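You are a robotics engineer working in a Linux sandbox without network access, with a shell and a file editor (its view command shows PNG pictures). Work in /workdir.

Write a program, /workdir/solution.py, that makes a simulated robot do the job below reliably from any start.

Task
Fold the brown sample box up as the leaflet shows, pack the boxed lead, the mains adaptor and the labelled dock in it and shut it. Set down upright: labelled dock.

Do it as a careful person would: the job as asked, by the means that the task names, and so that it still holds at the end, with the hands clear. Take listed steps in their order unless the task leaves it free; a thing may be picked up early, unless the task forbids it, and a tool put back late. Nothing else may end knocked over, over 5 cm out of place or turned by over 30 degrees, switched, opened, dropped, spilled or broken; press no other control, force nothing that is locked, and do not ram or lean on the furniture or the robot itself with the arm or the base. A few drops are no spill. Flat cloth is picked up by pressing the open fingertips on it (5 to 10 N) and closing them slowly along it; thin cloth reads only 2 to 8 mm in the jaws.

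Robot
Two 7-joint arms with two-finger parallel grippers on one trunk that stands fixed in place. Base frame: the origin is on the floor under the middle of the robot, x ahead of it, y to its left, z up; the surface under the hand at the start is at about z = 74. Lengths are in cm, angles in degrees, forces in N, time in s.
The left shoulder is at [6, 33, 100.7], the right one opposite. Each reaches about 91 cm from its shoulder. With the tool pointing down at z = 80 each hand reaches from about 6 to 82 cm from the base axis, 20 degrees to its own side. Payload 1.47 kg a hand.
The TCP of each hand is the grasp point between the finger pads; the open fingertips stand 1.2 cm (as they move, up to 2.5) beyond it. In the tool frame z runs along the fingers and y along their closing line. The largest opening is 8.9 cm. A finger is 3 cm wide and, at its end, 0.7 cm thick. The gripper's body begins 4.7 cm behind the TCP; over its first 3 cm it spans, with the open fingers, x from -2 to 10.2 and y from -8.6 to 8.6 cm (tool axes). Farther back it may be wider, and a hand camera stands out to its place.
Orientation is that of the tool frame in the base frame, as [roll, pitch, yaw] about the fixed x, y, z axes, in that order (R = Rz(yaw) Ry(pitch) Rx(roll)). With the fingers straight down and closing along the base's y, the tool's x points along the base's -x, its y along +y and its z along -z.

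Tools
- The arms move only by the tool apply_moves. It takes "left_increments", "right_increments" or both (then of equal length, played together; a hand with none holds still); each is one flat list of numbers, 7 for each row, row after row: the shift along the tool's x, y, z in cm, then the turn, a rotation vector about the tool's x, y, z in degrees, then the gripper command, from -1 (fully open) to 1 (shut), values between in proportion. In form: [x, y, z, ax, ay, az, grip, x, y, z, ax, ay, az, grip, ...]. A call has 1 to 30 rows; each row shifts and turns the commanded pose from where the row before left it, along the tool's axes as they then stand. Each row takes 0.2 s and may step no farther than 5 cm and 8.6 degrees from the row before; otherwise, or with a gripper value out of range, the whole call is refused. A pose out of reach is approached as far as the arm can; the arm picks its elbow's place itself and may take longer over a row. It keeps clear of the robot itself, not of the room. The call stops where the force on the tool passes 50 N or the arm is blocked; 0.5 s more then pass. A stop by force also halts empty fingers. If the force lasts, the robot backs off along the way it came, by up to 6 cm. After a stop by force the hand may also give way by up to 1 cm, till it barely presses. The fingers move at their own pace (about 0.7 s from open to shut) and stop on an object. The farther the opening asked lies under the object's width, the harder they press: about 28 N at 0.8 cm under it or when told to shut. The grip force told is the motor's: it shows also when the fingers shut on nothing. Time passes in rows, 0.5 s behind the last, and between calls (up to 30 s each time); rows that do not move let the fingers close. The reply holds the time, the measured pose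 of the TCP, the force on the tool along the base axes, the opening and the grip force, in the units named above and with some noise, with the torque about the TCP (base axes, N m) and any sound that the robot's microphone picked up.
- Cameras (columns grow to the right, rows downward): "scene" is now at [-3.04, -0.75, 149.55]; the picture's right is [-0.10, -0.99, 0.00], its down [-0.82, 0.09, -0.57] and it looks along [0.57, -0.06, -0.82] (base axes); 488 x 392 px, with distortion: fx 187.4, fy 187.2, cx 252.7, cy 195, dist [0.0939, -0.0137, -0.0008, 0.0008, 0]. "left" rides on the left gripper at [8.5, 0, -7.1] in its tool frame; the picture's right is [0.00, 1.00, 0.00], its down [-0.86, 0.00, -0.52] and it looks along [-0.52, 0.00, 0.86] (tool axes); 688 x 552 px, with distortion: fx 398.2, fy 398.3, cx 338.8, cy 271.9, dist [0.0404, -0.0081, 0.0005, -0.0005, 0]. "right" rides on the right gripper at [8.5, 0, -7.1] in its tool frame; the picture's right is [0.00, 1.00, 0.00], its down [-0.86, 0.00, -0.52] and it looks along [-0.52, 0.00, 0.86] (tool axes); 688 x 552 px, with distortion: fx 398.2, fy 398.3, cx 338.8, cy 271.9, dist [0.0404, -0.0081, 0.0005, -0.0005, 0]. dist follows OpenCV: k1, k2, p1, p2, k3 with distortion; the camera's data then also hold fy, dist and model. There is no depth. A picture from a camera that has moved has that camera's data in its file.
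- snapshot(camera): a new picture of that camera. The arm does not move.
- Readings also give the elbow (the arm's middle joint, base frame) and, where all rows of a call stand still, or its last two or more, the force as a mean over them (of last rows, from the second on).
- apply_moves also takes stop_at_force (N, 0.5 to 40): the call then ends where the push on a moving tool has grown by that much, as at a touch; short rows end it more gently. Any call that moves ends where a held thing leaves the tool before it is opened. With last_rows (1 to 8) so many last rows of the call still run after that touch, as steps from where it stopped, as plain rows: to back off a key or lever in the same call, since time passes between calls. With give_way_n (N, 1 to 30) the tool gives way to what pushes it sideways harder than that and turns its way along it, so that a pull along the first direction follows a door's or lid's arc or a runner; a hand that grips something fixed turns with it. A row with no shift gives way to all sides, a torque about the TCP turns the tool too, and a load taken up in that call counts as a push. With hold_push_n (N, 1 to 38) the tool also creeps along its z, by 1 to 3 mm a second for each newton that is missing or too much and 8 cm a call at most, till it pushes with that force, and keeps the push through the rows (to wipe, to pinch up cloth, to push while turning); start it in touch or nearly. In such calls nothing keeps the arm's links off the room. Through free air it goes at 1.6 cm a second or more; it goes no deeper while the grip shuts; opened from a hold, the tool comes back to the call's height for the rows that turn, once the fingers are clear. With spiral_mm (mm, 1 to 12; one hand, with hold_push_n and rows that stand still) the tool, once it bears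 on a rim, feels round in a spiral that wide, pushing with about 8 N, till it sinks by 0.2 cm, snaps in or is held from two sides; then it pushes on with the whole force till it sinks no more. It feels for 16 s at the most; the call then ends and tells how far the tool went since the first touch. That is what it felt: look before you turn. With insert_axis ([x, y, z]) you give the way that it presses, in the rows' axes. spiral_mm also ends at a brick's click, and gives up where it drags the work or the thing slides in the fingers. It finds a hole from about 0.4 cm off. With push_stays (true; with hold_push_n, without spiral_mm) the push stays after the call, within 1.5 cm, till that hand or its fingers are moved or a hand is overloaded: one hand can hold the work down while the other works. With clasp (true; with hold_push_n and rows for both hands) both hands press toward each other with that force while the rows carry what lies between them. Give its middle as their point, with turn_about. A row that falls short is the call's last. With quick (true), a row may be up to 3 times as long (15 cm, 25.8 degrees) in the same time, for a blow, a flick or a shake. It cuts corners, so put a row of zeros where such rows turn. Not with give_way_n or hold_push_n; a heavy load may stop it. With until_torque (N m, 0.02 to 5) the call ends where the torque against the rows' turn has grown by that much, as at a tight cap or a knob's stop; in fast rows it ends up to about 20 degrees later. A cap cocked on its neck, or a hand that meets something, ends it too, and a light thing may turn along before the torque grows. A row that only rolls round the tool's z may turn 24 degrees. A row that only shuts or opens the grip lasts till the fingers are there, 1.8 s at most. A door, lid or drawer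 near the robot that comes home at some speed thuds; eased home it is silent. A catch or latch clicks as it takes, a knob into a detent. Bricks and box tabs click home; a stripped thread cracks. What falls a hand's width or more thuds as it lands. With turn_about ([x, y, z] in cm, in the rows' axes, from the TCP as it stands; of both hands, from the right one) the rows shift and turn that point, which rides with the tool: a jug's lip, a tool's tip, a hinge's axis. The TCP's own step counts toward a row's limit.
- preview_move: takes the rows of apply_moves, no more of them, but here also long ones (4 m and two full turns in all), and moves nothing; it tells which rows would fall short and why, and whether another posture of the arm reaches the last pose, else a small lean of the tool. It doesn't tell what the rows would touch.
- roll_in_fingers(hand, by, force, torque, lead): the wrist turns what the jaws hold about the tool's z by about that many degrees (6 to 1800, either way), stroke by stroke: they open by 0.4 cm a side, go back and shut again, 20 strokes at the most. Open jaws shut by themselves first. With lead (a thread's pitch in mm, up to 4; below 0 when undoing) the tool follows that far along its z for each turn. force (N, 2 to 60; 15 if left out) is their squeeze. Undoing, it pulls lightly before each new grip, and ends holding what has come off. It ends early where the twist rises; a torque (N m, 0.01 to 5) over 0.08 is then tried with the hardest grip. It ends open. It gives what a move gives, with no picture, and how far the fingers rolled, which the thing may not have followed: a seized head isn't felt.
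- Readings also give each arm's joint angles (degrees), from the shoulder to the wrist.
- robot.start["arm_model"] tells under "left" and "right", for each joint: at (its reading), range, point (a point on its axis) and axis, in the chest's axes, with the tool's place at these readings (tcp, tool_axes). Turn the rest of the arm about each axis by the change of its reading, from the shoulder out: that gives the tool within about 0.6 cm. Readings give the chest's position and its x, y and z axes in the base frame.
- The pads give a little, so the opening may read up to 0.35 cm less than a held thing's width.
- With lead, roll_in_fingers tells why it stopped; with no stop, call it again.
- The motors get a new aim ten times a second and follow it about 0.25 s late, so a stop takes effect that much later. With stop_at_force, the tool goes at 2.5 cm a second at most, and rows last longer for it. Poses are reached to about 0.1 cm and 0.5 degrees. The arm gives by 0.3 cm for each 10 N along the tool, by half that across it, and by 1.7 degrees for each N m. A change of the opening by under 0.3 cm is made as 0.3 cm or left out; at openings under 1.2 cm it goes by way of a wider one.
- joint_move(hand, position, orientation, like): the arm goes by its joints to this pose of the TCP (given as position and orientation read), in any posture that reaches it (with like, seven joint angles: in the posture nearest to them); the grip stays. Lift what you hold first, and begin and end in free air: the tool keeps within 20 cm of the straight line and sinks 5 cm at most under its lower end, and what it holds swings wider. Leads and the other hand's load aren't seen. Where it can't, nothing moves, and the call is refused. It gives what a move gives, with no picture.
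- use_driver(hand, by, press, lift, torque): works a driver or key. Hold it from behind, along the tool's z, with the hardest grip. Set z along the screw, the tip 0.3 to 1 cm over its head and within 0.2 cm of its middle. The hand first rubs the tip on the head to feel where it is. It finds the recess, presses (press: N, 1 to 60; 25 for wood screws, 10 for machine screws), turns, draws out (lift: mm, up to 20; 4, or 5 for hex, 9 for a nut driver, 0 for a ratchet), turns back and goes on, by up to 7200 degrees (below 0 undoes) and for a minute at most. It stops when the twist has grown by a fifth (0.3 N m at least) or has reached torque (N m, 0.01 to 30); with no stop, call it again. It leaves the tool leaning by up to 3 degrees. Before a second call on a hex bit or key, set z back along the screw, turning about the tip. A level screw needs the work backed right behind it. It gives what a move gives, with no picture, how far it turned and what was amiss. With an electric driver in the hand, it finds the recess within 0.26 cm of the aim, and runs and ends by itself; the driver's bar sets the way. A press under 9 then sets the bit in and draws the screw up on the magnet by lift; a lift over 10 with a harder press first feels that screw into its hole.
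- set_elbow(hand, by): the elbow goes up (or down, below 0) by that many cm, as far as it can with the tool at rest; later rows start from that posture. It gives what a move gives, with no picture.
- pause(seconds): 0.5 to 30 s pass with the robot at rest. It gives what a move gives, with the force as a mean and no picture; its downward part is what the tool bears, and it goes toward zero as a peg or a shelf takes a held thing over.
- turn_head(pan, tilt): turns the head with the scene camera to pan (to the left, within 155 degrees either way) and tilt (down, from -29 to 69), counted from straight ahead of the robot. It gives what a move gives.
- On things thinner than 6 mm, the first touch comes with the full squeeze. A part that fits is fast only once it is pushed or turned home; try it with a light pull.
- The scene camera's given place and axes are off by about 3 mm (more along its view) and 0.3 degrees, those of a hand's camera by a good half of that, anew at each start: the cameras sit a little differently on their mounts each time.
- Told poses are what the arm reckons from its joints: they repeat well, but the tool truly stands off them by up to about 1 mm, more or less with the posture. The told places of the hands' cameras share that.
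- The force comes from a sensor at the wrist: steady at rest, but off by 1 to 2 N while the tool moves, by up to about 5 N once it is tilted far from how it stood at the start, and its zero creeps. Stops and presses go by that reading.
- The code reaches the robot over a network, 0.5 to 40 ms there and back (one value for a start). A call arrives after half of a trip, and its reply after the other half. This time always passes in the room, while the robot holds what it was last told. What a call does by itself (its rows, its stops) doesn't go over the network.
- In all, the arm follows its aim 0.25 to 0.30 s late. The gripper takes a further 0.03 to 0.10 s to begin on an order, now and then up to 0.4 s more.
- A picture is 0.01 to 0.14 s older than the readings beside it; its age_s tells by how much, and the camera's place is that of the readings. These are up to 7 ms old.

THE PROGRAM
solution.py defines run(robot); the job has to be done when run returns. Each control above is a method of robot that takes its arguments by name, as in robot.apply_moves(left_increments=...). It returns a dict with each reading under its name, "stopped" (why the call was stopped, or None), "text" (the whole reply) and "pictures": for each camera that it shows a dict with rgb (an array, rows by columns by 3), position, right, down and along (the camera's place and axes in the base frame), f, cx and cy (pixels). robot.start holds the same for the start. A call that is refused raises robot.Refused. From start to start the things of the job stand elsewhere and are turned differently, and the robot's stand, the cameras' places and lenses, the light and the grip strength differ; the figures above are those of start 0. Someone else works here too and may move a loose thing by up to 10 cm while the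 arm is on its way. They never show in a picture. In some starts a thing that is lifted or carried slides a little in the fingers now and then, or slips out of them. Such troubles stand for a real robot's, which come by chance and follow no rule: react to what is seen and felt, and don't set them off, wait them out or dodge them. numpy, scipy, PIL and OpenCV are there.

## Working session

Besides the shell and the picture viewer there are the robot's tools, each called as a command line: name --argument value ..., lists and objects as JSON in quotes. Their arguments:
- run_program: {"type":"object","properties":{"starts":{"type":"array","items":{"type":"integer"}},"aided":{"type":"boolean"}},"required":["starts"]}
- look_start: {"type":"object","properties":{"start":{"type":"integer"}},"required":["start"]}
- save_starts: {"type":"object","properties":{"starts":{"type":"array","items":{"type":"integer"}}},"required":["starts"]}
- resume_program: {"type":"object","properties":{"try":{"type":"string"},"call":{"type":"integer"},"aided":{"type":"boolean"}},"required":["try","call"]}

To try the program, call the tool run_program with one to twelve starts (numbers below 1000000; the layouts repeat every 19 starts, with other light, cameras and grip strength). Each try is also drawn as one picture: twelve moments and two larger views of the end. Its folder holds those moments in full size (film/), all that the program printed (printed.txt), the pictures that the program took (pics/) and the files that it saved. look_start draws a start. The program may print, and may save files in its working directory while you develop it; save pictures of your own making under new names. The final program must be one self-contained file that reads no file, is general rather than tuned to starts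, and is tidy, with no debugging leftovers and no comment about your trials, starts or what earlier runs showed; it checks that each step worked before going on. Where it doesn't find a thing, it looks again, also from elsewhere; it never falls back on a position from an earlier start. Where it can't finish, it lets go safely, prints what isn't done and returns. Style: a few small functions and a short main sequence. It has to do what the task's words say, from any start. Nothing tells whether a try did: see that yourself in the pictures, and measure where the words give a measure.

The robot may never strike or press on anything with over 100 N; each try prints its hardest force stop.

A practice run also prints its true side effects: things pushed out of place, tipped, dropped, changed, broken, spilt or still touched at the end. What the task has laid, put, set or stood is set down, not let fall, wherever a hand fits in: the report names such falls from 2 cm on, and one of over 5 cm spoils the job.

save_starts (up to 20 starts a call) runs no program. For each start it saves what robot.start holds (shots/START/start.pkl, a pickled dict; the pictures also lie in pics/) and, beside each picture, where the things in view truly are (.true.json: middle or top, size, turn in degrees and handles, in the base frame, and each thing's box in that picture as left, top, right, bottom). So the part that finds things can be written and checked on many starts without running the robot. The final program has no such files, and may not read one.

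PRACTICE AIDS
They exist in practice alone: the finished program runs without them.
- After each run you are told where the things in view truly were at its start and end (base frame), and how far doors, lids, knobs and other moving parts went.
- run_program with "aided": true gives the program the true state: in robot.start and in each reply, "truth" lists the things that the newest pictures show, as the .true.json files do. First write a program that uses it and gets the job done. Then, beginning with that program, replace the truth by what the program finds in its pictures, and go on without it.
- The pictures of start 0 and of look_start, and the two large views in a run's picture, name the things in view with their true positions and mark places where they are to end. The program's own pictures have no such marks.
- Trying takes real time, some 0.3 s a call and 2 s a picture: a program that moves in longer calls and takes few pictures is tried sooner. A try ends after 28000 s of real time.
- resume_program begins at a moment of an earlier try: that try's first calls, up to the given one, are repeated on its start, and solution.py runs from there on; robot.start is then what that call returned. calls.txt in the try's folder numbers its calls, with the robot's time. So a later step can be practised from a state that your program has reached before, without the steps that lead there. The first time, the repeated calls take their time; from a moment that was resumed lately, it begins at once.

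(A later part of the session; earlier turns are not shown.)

```bash
cd /workdir; cat src/e_steps.py; tail -130 runs/078_start134/calls.txt | cut -c1-200
```

```text
# ---------------------------------------------------------------- folding

def uncover(job):
    """If a cloth lies over an end of the blank, draw the blank from under it, unless the cloth comes along."""
    covered = cloth_reach(job.view("scene"), job.state)
    while covered is not None:
        end = -np.sign(covered)
        job.press(job.hand(end), job.finger(12 if end > 0 else -22, 0.6, 6 * end), 12)
        job.drag([job.hand(end)], 4 * end * job.axis(X), 0, hold_push_n=15)
        job.survey()
        before, covered = covered, cloth_reach(job.view("scene"), job.state)
        if covered is not None and abs(covered) < abs(before) + 2.5:
            raise Trouble("a cloth is caught on the card and does not slide off it")


def find_box(job):
    """Find the blank, lay it along the table's edge and learn from it how the cameras sit."""
    def action(_):
        job.slide_to("near")
        views = [job.view("scene")]
        for hand, u in zip(PARK, (2, -22) if job.state["yaw"] > 0 else (-14, 14)):
            views += [job.above(hand, u, camera) for camera in (X, job.far * Y, -X)]
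            job.park(hand)
        job.check(*views, free={(camera, i): error for camera in MOUNT_ERROR for i, error in enumerate(MOUNT_ERROR[camera])})
        return True
    job.survey()
    uncover(job)
    job.insist(action)


def bend(job, name, panel, prepare, top, wanted, along=()):
    """Prise a flat panel up and fold it, farther each time, till it rests at the wanted angle."""
    def action(attempt):
        prepare()
        job.look(panel.hand, panel.crease[0])
        if job.state[name] < 10:
            panel.prise()
        panel.fold(top + min(2 * max(wanted + 2 - job.state[name], 0), 8) * (job.state[name] > 45))
        job.look(panel.hand, panel.crease[0])
        return job.state[name] >= wanted - 2 * attempt
    job.shapes = [{name: angle, **{other: -15 * (angle > 70) for other in along}} for angle in (0, 20, 40, 55, 70, 80, 90)]
    job.insist(action, 4)


def fold_sides(job):
    end = job.end("left")
    for s, station in ((-job.far, "near"), (job.far, "work")):
        def prepare():
            job.slide_to(station)
            job.hold("right", -5 * end, 26)
        panel = Panel(job, "left", (3 * end, 11.15 * s), s * Y, 6.35)
        bend(job, ("side", s), panel, prepare, 160, 85, [("ear", e, s) for e in (1, -1)])


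def fold_ear(job, e, s, station):
    """Take an ear between the fingers from above and swing it in."""
    def fork(angle, height, opening):
        """The farther the swing, the more the fingers lean in, or the ear would lever its side wall out."""
        swing = np.clip((angle - 40) / 80, 0, 1)
        up, lean = (np.array([0, *(cs(job.state["side", s] * (1 - swing) + end * swing) * (s, 1))]) for end in (90, 97))
        tip = (8.32 * e, 11.15 * s, HALF) + 4 * rot(up, -e * s * angle) @ (e * X) + height * up
        camera = -s * job.far * rot(lean, -e * s * angle) @ (e * X)
        return job.pose(tip, np.c_[camera, np.cross(camera, lean), -lean], opening)

    def action(_):
        job.slide_to(station, 1.5)
        job.hold("right", -28 if job.state["yaw"] > 0 else 20, 15, -6 * s)
        job.look("left", 5 * e, e * X)
        angle = min(job.state["ear", e, s], 60)
        job.straddle("left", fork(angle, 3.5, 5.5), 5.5)
        job.move("left", fork(angle, 3.5, 0.6), settle=4)
        job.move("left", *[fork(a, 3.5, 0.6) for a in np.linspace(angle, 145, 22)], settle=2)
        job.call("pause", seconds=6)
        job.move("left", *[fork(a, 3.5, 0.6) for a in np.linspace(145, 83, 9)], fork(83, 3.5, 2), fork(83, 11, 2), step=2)
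        job.state["ear", e, s] = 83
        job.look("left", 5 * e, e * X)
        return job.state["ear", e, s] > 60
    job.shapes = [{("ear", e, s): angle} for angle in (83, *range(-50, 40, 8))]
    job.insist(action)


def fold_ears(job):
    for s, station in ((job.far, "work"), (-job.far, "near")):
        for e in (job.end("left"), job.end("right")):
            fold_ear(job, e, s, station)


def roll_inner_wall(job, hand):
    """With one finger outside the front wall, roll the inner wall down with the other."""
    def outside(angle):
        return job.finger(*((8.65, HALF) + 5.1 * cs(angle) + HALF * cs(angle - 90)), 48, 8.8, 4.4)

    def rolled(angle):
        (u, z), lean = (7.9, 6.4) + (4 + (angle - 180) / 33) * cs(angle) + HALF * cs(angle - 90), (245 - angle) / 3.3
        opening = (8.9 - u) / cs(lean)[0]
        return job.finger(8.9, z - opening * cs(lean)[1], lean, opening, opening / 2)

    start = min(job.state["front"], 60) - 12
    job.travel(hand, backed(outside(start), 9))
    job.move(hand, outside(start), step=1.5)
    over = [job.finger(8.95, 5.1, lean, 5.8, 2.9) for lean in (48, 48, 48, 48, 30)]
    job.move(hand, *map(outside, np.linspace(start, 88, 12)), *over, step=0.5, turn=3, settle=1)
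    jammed = job.move(hand, *map(rolled, range(180, 246, 5)), step=0.2, turn=2, settle=1, stop_at_force=18)
    if jammed or job.reading[hand + "_opening"] > 4.8:
        raise Trouble("the inner wall catches on the ears")


def press_tabs(job, hand):
    """Pinch the double wall low down, leaning out a while to lift the tabs over the floor, and press them home with the palm."""
    def slanted(z, opening):
        return job.pose((8.3, 2 * job.far, z), rot(X, 30 * job.far) @ down(job.far * Y), opening)

    stages = ((3.0, 0), (2.5, 4), (2.0, 8), (1.5, 11), (1.2, 5), (0.9, 0))
    pinch = [opened(job.finger(8.85, 0.9, lean, opening, opening / 2), max(opening - 0.9, 0)) for opening, lean in stages]
    job.move(hand, *pinch, step=0.08, turn=1, settle=8)
    job.grip(hand, 0.95)
    job.move(hand, job.finger(8.35, 2.6, 0, 0.95), slanted(2.4, 0.95), step=0.5, turn=4, settle=1)
    job.move(hand, slanted(1.7, 0.95), slanted(1.7, 0.45), step=0.3, settle=3)
    for _ in range(16):
        if job.clicked:
            break
        force, along = job.force(hand), job.axis(Y)
        shift = 0.04 * (force @ along) * along - np.clip((43 - np.linalg.norm(force)) / 45, 0, 0.4) * Z
        job.move(hand, moved(job.aim[hand], shift), step=0.15, settle=2)
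    job.move(hand, slanted(1.7, 0.45), slanted(1.7, 3), settle=3)


def seat_wall_top(job):
    job.pin(job.hand(1), job.finger(7.9, 7.3), 38)
    job.rise(job.hand(1))


def fold_front(job):
    hand = job.hand(1)
    panel = Panel(job, hand, (8.65, 0), X, 12.95)

    def prepare():
        job.slide_to("work", 3)
        job.hold(job.hand(-1), -4, 24)
        job.look(hand, 14)

    def raise_wall(_):
        prepare()
        if job.state["front"] < 5:
            panel.prise()
        panel.sweep(80)
        circle = [job.finger(*((8.6, 6.6) + 5 * cs(angle))) for angle in range(90, 227, 8)]
        job.move(hand, *circle, step=0.4, settle=10, stop_at_force=20)
        reached = np.argmin([np.linalg.norm(pose[0] - job.aim[hand][0]) for pose in circle])
        job.move(hand, *circle[reached::-2], job.finger(14, 13), step=1.5)
        job.look(hand, 14)
        return job.state["front"] > 35 and job.state["top"] + job.state["inner"] > 55

    def roll(attempt):
        if attempt:
            prepare()
        if job.state["front"] < 80:
            roll_inner_wall(job, hand)
        else:
            job.straddle(hand, job.finger(8.95, 2.5, 0, 3.2, 1.6))
        press_tabs(job, hand)
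        job.look(hand, 8)
        return job.state["front"] > 80 and (job.clicked or attempt > 2)

    stages = ((0, 0, 0), (10, 5, 0), (45, 8, 4), (52, 31, 55), (52, 37, 70), (90, 80, 100))
    job.shapes = [dict(zip(("front", "top", "inner"), angles)) for angles in stages]
    job.insist(raise_wall)
    job.clicked = False
    job.insist(roll, 4)
    seat_wall_top(job)
    job.state.update(front=90, top=90, inner=90)


def fold_back(job):
    """Tip the box back by its front wall, so that the table bends the back wall up."""
    def action(_):
        job.take_front_wall()
        tipped = [job.tipped(job.aim["left"], angle) for angle in range(0, 81, 5)]
        job.move("left", *tipped, step=1.5)
        job.call("pause", seconds=4)
        job.move("left", *tipped[::-1], step=1.5, settle=1)
        job.grip("left", 3)
        job.survey()
        return job.state["back"] > 6
    job.shapes = []
    job.postures = [{"base": tipped * angle, "back": angle} for tipped in (0, 1) for angle in (0.1, 6, 12, 18, 25, 33)]
    job.insist(action)


def bend_lid(job):
    """Bend the flap and the wings while the front hand pins the lid."""
    def pin(station, u, lean):
        job.carry_to(station)
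        job.pin(job.hand(1), job.finger(u, 0.8, lean), 25)

    hand = job.hand(-1)
    bend(job, "flap", Panel(job, hand, (-31.26, 0), -X, 5.44), lambda: pin("lid", -23, 40), 102, 52)
    for s, station in ((-job.far, "lid"), (job.far, "pack")):
        bend(job, ("wing", s), Panel(job, hand, (-25.2, 10.7 * s), s * Y, 5.6), lambda: pin(station, -17.5, 25), 158, 87)
426 937.9 s joint_move
427 940.8 s apply_moves
428 942.1 s joint_move
429 942.1 s snapshot
430 944.2 s joint_move
431 944.2 s snapshot
432 945.6 s apply_moves
433 949.1 s apply_moves
434 950.6 s apply_moves
435 957.3 s apply_moves
436 959.2 s apply_moves
437 959.2 s snapshot
438 965.7 s apply_moves
439 968.9 s apply_moves
440 970.4 s apply_moves
441 972.3 s apply_moves
442 972.3 s snapshot
443 973.7 s apply_moves
444 975.5 s joint_move
445 977.3 s apply_moves
446 978.6 s joint_move
447 978.6 s snapshot
448 980.6 s joint_move
449 980.6 s snapshot
450 982.2 s apply_moves
451 985.7 s apply_moves
452 987.5 s apply_moves
453 994.0 s apply_moves
454 995.7 s apply_moves
455 995.7 s snapshot
456 1002.2 s apply_moves
457 1005.4 s apply_moves
458 1006.9 s apply_moves
459 1008.8 s apply_moves
460 1008.8 s snapshot
461 1010.2 s apply_moves
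462 1011.6 s joint_move
463 1015.7 s apply_moves
464 1015.7 s snapshot
465 1015.9 s snapshot
466 1019.0 s apply_moves
467 1021.3 s apply_moves
468 1024.1 s apply_moves
469 1025.6 s apply_moves
470 1032.1 s apply_moves
471 1033.0 s apply_moves
472 1039.5 s apply_moves
473 1040.5 s apply_moves
474 1043.0 s apply_moves
475 1049.5 s apply_moves
476 1051.8 s apply_moves
477 1053.3 s apply_moves
478 1055.2 s apply_moves
479 1057.0 s apply_moves
480 1057.9 s apply_moves
481 1059.5 s apply_moves
482 1060.6 s apply_moves
483 1062.1 s apply_moves
484 1064.7 s joint_move
485 1066.3 s apply_moves
486 1068.2 s joint_move
487 1069.2 s turn_head
488 1069.2 s snapshot
489 1072.2 s apply_moves
490 1075.5 s apply_moves
491 1075.6 s snapshot
492 1075.7 s snapshot
493 1078.8 s apply_moves
494 1081.2 s apply_moves
495 1083.9 s apply_moves
496 1085.4 s apply_moves
497 1091.9 s apply_moves
498 1092.8 s apply_moves
499 1099.4 s apply_moves
500 1100.3 s apply_moves
501 1102.8 s apply_moves
502 1109.3 s apply_moves
503 1111.7 s apply_moves
504 1114.0 s apply_moves
505 1115.9 s apply_moves
506 1116.8 s apply_moves
507 1118.3 s apply_moves
508 1119.9 s apply_moves
509 1121.0 s apply_moves
510 1123.5 s joint_move
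511 1124.6 s apply_moves
512 1127.2 s joint_move
513 1128.2 s turn_head
514 1128.2 s snapshot
515 1132.1 s apply_moves
516 1135.4 s apply_moves
517 1135.4 s snapshot
518 1135.5 s snapshot
519 1138.7 s apply_moves
520 1141.0 s apply_moves
521 1143.7 s apply_moves
522 1145.2 s apply_moves
523 1151.8 s apply_moves
524 1152.7 s apply_moves
525 1158.5 s apply_moves
526 1159.4 s apply_moves
527 1160.9 s apply_moves
528 1162.0 s apply_moves
529 1163.2 s apply_moves
530 1165.7 s joint_move
531 1167.2 s apply_moves
532 1169.5 s joint_move
533 1170.5 s turn_head
534 1170.5 s snapshot
535 1173.7 s apply_moves
536 1177.0 s apply_moves
537 1177.0 s snapshot
538 1177.1 s snapshot
539 1180.3 s apply_moves
540 1182.6 s apply_moves
541 1185.3 s apply_moves
542 1186.9 s apply_moves
543 1193.4 s apply_moves
544 1194.3 s apply_moves
545 1200.2 s apply_moves
546 1201.1 s apply_moves
547 1202.6 s apply_moves
548 1203.7 s apply_moves
549 1204.8 s apply_moves
550 1207.4 s joint_move
551 1208.9 s apply_moves
552 1211.8 s joint_move
553 1212.8 s turn_head
554 1212.8 s snapshot
555 1216.7 s apply_moves
```

View /workdir/runs/078_start134/film.png

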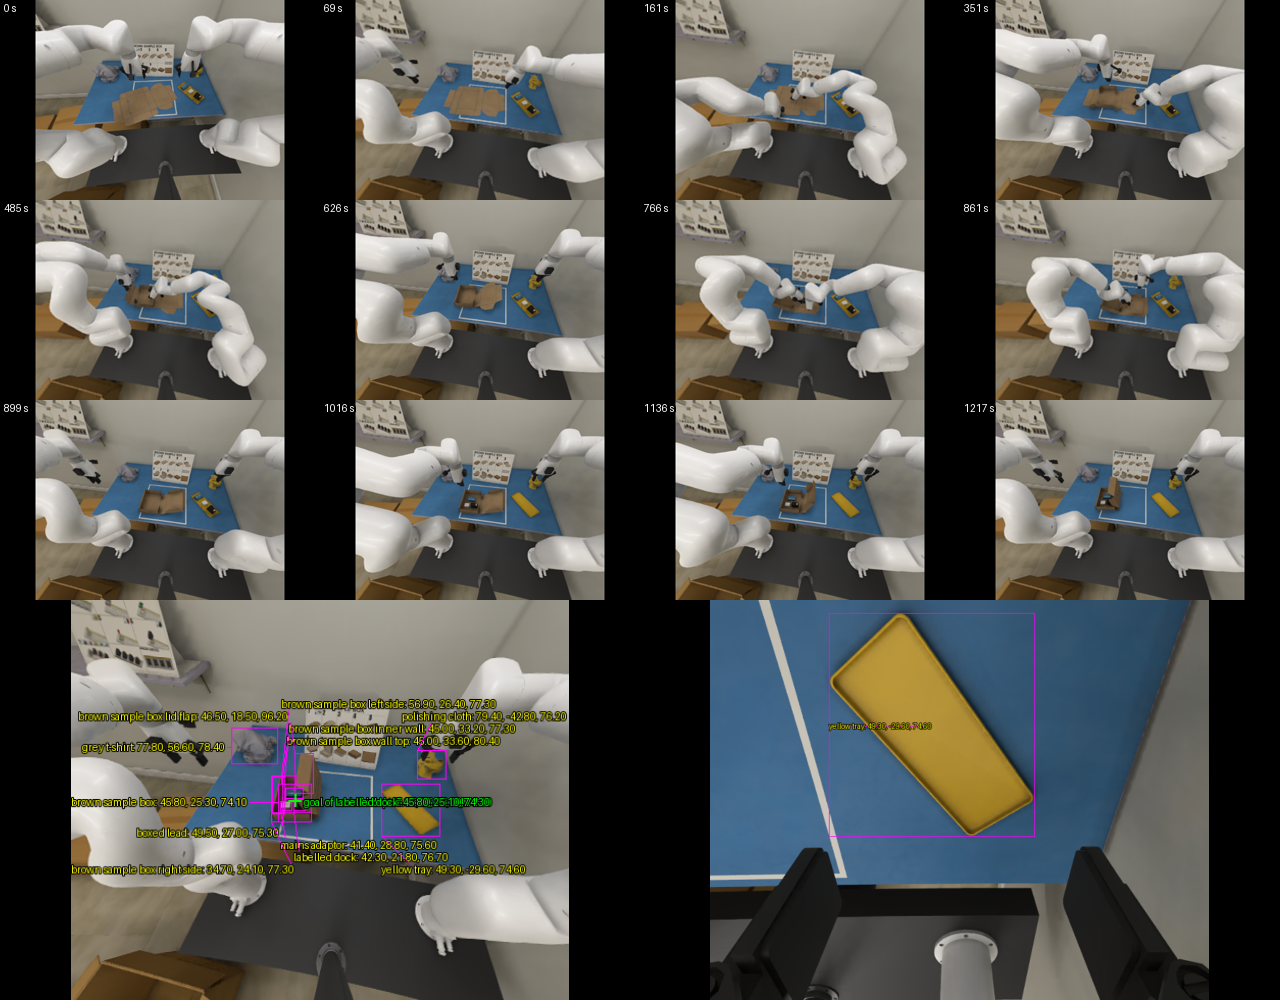

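```bash
cd /workdir; ls runs/078_start134/pics | grep png | tail -22; cat mk.py; cat dev.py; cat runs/066*/solution.py | tail -60
```

```text
459_scene.png
464_right.png
469_right.png
471_right.png
477_scene.png
482_right.png
487_right.png
489_right.png
495_scene.png
500_right.png
504_left.png
505_scene.png
528_scene.png
531_left.png
532_scene.png
554_scene.png
557_left.png
558_scene.png
574_scene.png
577_left.png
578_scene.png
594_scene.png
"""mk.py final | mk.py PLAN_EXPR [run_dir call]  -> solution.py"""
import sys,glob
src=''.join(open(f).read() for f in sorted(glob.glob('src/*.py')))
if sys.argv[1]!='final':
    call,data=0,None
    if len(sys.argv)>2:
        call=int(sys.argv[3]); data=open(glob.glob(f'runs/{sys.argv[2]}*/cp_{call:03d}.pkl')[0],'rb').read()
    plan=sys.argv[1]
    if ':' in plan and 'lambda' not in plan: plan=f'list(STEPS.values())[{plan}]'
    extra=open('extra.py').read() if glob.glob('extra.py') else ''
    src+=open('dev.py').read()+extra+f'\nRESUME_CALL, RESUME = {call}, {data!r}\nPLAN = lambda: {plan}\n'
compile(src,'solution.py','exec'); open('solution.py','w').write(src)


# ================================================================ development wrapper (not in the final file)
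import os, pickle, sys, time, traceback
np.set_printoptions(precision=1, suppress=True, linewidth=200)
LOG = open("log.txt", "w", buffering=1)
TRUE = {"side": "%s side", "wing": "%s lid wing", "front": "front wall", "top": "wall top", "inner": "inner wall",
        "back": "back wall", "lid": "lid", "flap": "lid flap"}
def true_name(k):
    lr = lambda s: "right" if s > 0 else "left"
    if isinstance(k, str): return TRUE.get(k)
    if k[0] == "ear": return f"{lr(k[2])} {'front' if k[1] > 0 else 'back'} ear"
    return TRUE[k[0]] % lr(k[1])
def short(k): return k[:2] if isinstance(k, str) else k[0][0] + "".join("+" if x > 0 else "-" for x in k[1:])
def log(*a): print(*a, file=LOG)
def where():
    f, n = sys._getframe(), []
    while f: n.append(f.f_code.co_name); f = f.f_back
    skip = ("play", "move", "insist", "action", "run", "<module>", "<lambda>", "call", "where", "control", "dev_insist", "_run", "dev_fits", "<listcomp>", "dev_main")
    n = n[:n.index("run")] if "run" in n else n
    return "<".join([x for x in n if x not in skip][:3])
class Proxy:
    def __init__(s, robot, n):
        s.robot, s.start, s.Refused, s.n, s.T, s.t = robot, robot.start, robot.Refused, n, {}, 0
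        s.note(robot.start)
    def note(s, r):
        t = r.get("truth", []); t = t if isinstance(t, list) else t["things"]
        for x in t: s.T[x["name"].replace("brown sample box ", "")] = x
        s.t = r.get("t", s.t)
    def changes(s):
        out, seen = [], s.__dict__.setdefault("seen", {})
        for k in PANELS:
            t = s.T.get(true_name(k), {}).get("now")
            if t is not None and abs(t - seen.get(k, 0)) >= 1: seen[k] = t; out.append(f"{short(k)}={t:.0f}")
        for k, t in s.T.items():
            if "now" not in t and "centre" in t:
                p = np.array([*t["centre"], t.get("yaw", 0), t.get("tilt", 0)])
                if k not in seen: seen[k] = p
                if max(abs(p - seen[k]) / (0.4, 0.4, 0.4, 3, 3)) > 1: seen[k] = p; out.append(f"{k.split()[-1]}{p}")
        return "{" + " ".join(out) + "}" if out else ""
    def __getattr__(s, name):
        def control(**k):
            try: r = getattr(s.robot, name)(**k)
            except s.Refused as e:
                log("REFUSED", name, where(), e); raise
            s.n += 1; s.note(r)
            w = where(); hands = [h for h in PARK if h + "_increments" in k or k.get("hand") == h]
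            txt = " ".join(f"{h[0]}{np.array(r[h + '_position'])} F{np.array(r.get(h + '_mean force', r[h + '_force']))} w{r[h + '_opening']:.1f}/{r[h + '_finger_force']:.0f}"
                           + (f" q{np.round(r[h + '_joint angles']).astype(int)} e{np.array(r[h + '_elbow'])}" if name != "apply_moves" or w.startswith("travel") else "") for h in hands)
            odd = [l for l in r.get("text", "").split("\n") if l and not l.startswith(("t:", "left_", "right_", "chest", "head", "stopped", "STOPPED", "stops so far", "truth", "taken")) and "joints allow" not in l]
            log(f"{s.n} {s.t:.0f}s {name[:5]} {k.get('camera', '')} {where()} {txt}", s.changes(), "STOP " + r["stopped"] if r.get("stopped") else "", "!! " + " | ".join(odd)[:300] if odd else "")
            return r
        return control
def compare(job, state):
    T = job.robot.T; b = T.get("brown sample box")
    out = f"({state['x']:.1f},{state['y']:.1f},{state['yaw']:.1f})"
    if b: out += f" err({state['x'] - b['centre'][0]:.1f},{state['y'] - b['centre'][1]:.1f},{wrap(state['yaw'] - b['yaw'] + 90):.1f}) tilt {state['base']:.0f}/{b['tilt']}"
    for k in PANELS:
        if k == "base": continue
        t = T.get(true_name(k), {}).get("now")
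        if abs(state[k]) > 0.5 or t and abs(t) > 1.5: out += f" {short(k)}={state[k]:.0f}" + (f"/{t:.0f}" if t is not None else "")
    return out
_fit_box, _refine, _insist, _fit_item, _run = fit_box, refine, Job.insist, fit_item, run
JOB, FITTED = [], []
def refine(*a):
    FITTED.append(_refine(*a)); return FITTED[-1]
def fit_box(views, state, doubts, free=()):
    before, t0 = dict(state), time.time()
    good = _fit_box(views, state, doubts, free)
    job = JOB[0]
    pickle.dump(dict(before=before, after=state, doubts=doubts, free=free, views=[v.n for v in views], truth=job.robot.T), open(f"fit_{job.robot.n:03d}.pkl", "wb"))
    log("   FIT" if good else "   BADFIT", f"{FITTED[-1]:.0f}cm {time.time() - t0:.1f}s", compare(job, state))
    if free: log("   mounts", np.round(100 * np.array([state[k] for k in dict(free)])).astype(int))
    return good
def fit_item(view, box, state):
    pickle.dump(dict(box=box, item=state, view=view.n, truth=JOB[0].robot.T), open(f"item_{JOB[0].robot.n:03d}.pkl", "wb"))
    state, score = _fit_item(view, box, state)
    name = [k for k in ITEMS if ITEMS[k]["colour"] == state["colour"]][0]; t = JOB[0].robot.T.get(name)
    log("   ITEM", name, f"score {score:.2f} ({state['x']:.1f},{state['y']:.1f},{state['yaw']:.0f})", t and (t["centre"], t["yaw"], t["tilt"]))
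    return state, score
_view = Job.view
def dev_view(job, camera):
    v = _view(job, camera); v.n = (job.robot.n, camera); return v
Job.view = dev_view
def checkpoint(job, tag):
    data = {k: v for k, v in vars(job).items() if k not in ("robot", "reading")}
    pickle.dump(data, open(f"cp_{job.robot.n:03d}.pkl", "wb")); log(f"== CP {job.robot.n} {tag}")
def dev_insist(job, action, *a):
    checkpoint(job, where()); return _insist(job, action, *a)
Job.insist = dev_insist
_print = print
def print(*a, **k):
    _print(*a, **k)
    if "file" not in k: _print("## ", *a, file=LOG)
    if a and a[0] == "Not yet:":
        FAILS.append(1)
        if len(FAILS) >= MAXFAIL: raise RuntimeError("too many")
FAILS, MAXFAIL = [], 7
def run(robot):
    log(os.getcwd(), sys.argv, [k for k in robot.start if "left" not in k and "right" not in k])
    job = Job(Proxy(robot, RESUME_CALL)); JOB.append(job)
    if RESUME: vars(job).update(pickle.loads(RESUME))
    try:
        for step in PLAN():
            checkpoint(job, "STEP " + step.__name__); step(job)
        print("DONE")
    except Trouble as trouble:
        print("TROUBLE", trouble); log(traceback.format_exc()[-900:])
    except Exception:
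        print(traceback.format_exc()[-300:]); log(traceback.format_exc()[-1500:])
    checkpoint(job, "END")
    for c in ("scene",): job.view(c)
    print(f"t={job.robot.t:.0f} calls={job.robot.n}", compare(job, job.state))
    return state, score
_view = Job.view
def dev_view(job, camera):
    v = _view(job, camera); v.n = (job.robot.n, camera); return v
Job.view = dev_view
def checkpoint(job, tag):
    data = {k: v for k, v in vars(job).items() if k not in ("robot", "reading")}
    pickle.dump(data, open(f"cp_{job.robot.n:03d}.pkl", "wb")); log(f"== CP {job.robot.n} {tag}")
def dev_insist(job, action, *a):
    checkpoint(job, where()); return _insist(job, action, *a)
Job.insist = dev_insist
_print = print
def print(*a, **k):
    _print(*a, **k)
    if "file" not in k: _print("## ", *a, file=LOG)
    if a and a[0] == "Not yet:":
        FAILS.append(1)
        if len(FAILS) >= MAXFAIL: raise RuntimeError("too many")
FAILS, MAXFAIL = [], 7
def run(robot):
    log(os.getcwd(), sys.argv, [k for k in robot.start if "left" not in k and "right" not in k])
    job = Job(Proxy(robot, RESUME_CALL)); JOB.append(job)
    if RESUME: vars(job).update(pickle.loads(RESUME))
    try:
        for step in PLAN():
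            checkpoint(job, "STEP " + step.__name__); step(job)
        print("DONE")
    except Trouble as trouble:
        print("TROUBLE", trouble); log(traceback.format_exc()[-900:])
    except Exception:
        print(traceback.format_exc()[-300:]); log(traceback.format_exc()[-1500:])
    checkpoint(job, "END")
    for c in ("scene",): job.view(c)
    print(f"t={job.robot.t:.0f} calls={job.robot.n}", compare(job, job.state))

def err(job, hand, tag):
    p, R = job.measured(hand); a = job.aim[hand]
    e = Rotation.from_matrix(R @ a[1].T).as_rotvec(degrees=True)
    log("##", tag, hand, "dp", np.round(p - a[0], 2).tolist(), "dr", np.round(e, 2).tolist())
def drift(job):
    log({k: job.reading[k] for k in ("left_position", "left_orientation")})
    for mode in ("measured", "requested"):
        for hand, goal in (("right", (43, 14, 92)), ("left", (45, 10, 92))):
            job.park("left", "right")
            position, posture = PARK[hand]
            want = (np.array(position, float), down(X), job.aim[hand][2])
            keep = job.aim[hand]; job.aim[hand] = want
            err(job, hand, mode + " after joint_move")
            log(job.reading["text"][-400:] if mode == "measured" and hand == "right" else "")
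            job.call("pause", seconds=1); err(job, hand, "  paused")
            if mode == "measured": job.aim[hand] = keep
            job.move(hand, job.aim[hand], settle=3); err(job, hand, "  still rows")
            axes = rot(X, 45 if hand == "right" else -30) @ down(X)
            job.move(hand, (np.array(goal, float), axes, 0), step=4, settle=1); err(job, hand, "  arrived")
            job.call("pause", seconds=1); err(job, hand, "  paused")
            job.move(hand, moved(job.aim[hand], (-25 if hand == "right" else 25) * Y), step=4, settle=1); err(job, hand, "  back 25")
    job.park("left", "right")

RESUME_CALL, RESUME = 0, None
PLAN = lambda: [drift]
```

```bash
cd /workdir; P=runs/078_start134/pics; python3 mon.py v.png 2 $P/500_right.png $P/504_left.png $P/531_left.png $P/557_left.png; cat mon.py; grep -n "hand-made\|def setup\|survey" runs/067*/solution.py | tail; tail -22 runs/067*/solution.py
```

```text
import sys
from PIL import Image
out=sys.argv[1]; cols=int(sys.argv[2]); ims=[]
for a in sys.argv[3:]:
    p,*c=a.split('@'); im=Image.open(p).convert('RGB')
    if c:
        l,t,r,b,s=map(float,c[0].split(',')); im=im.crop((l,t,r,b)); im=im.resize((int(im.width*s),int(im.height*s)),Image.LANCZOS)
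    ims.append(im)
w=max(i.width for i in ims); h=max(i.height for i in ims)
M=Image.new('RGB',(w*cols,h*((len(ims)+cols-1)//cols)))
for k,i in enumerate(ims): M.paste(i,(w*(k%cols),h*(k//cols)))
M.save(out)
589:    def survey(self):
611:                self.survey()
655:            self.survey()
683:            self.survey()
772:        job.survey()
788:    job.survey()
945:        job.survey()
1051:    job.survey()
1130:    job.survey()
1291:    job.survey()
        return ahead(*((-8.65, 6.45) + 16.31 * cs(90 - lid) + along * cs(90 - lid - flap) + HALF * cs(180 - lid - flap)))
    p, R = job.measured(front)
    M = R @ (rot(Y, 30) @ down(X)).T
    job.state.update(x=0, y=0, yaw=np.degrees(np.arctan2(M[1, 0], M[0, 0])))
    d = p - on_flap(60, 35, 4.3)[0]
    job.state.update(x=d[0], y=d[1])
    job.state.update({k: 90 for k in PANELS if k != "base"}); job.state.update(lid=58, flap=58)
    job.aim = {front: on_flap(60, 35, 4.3), back: behind(91, 55, 7.9)}
    job.view("scene"); log(job.robot.T["brown sample box"])
    tuck = ((60, 58, 4.3), (61, 70, 4.1), (62, 82, 3.9), (63, 94, 3.7), (65, 105, 3.5), (70, 105, 3.3), (75, 105, 3.1))
    job.play([{front: on_flap(*stage), back: behind(91, stage[0] - 3, 2 + stage[0] / 10)} for stage in tuck], step=0.25, settle=2)
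    job.move(front, ahead(12, 9), ahead(12, 5.3), ahead(9, 5.3), step=1.5)
    job.move(back, *[behind(91, lid, 9.5 + (lid - 72) / 4.5, 55 - (lid - 72) / 1.2) for lid in (78, 83, 87, 89)], step=0.3, stop_at_force=14)
    job.move(front, moved(job.aim[front], 6 * job.axis(X)))
    job.postures = [{"base": 0, "back": back, "lid": lid, "flap": 87 if lid > 80 else 60} for back, lid in
                    ((90, 91), (90, 75), (88, 58), (75, 45), (60, 30), (45, 20), (33, 0), (25, 0), (18, 0), (12, 0), (5, 0))]
    job.edge = 30
    job.survey()
    job.play([{hand: opened(job.aim[hand], OPEN) for hand in PARK}], settle=3)

RESUME_CALL, RESUME = 0, None
PLAN = lambda: [probe, shut]
```

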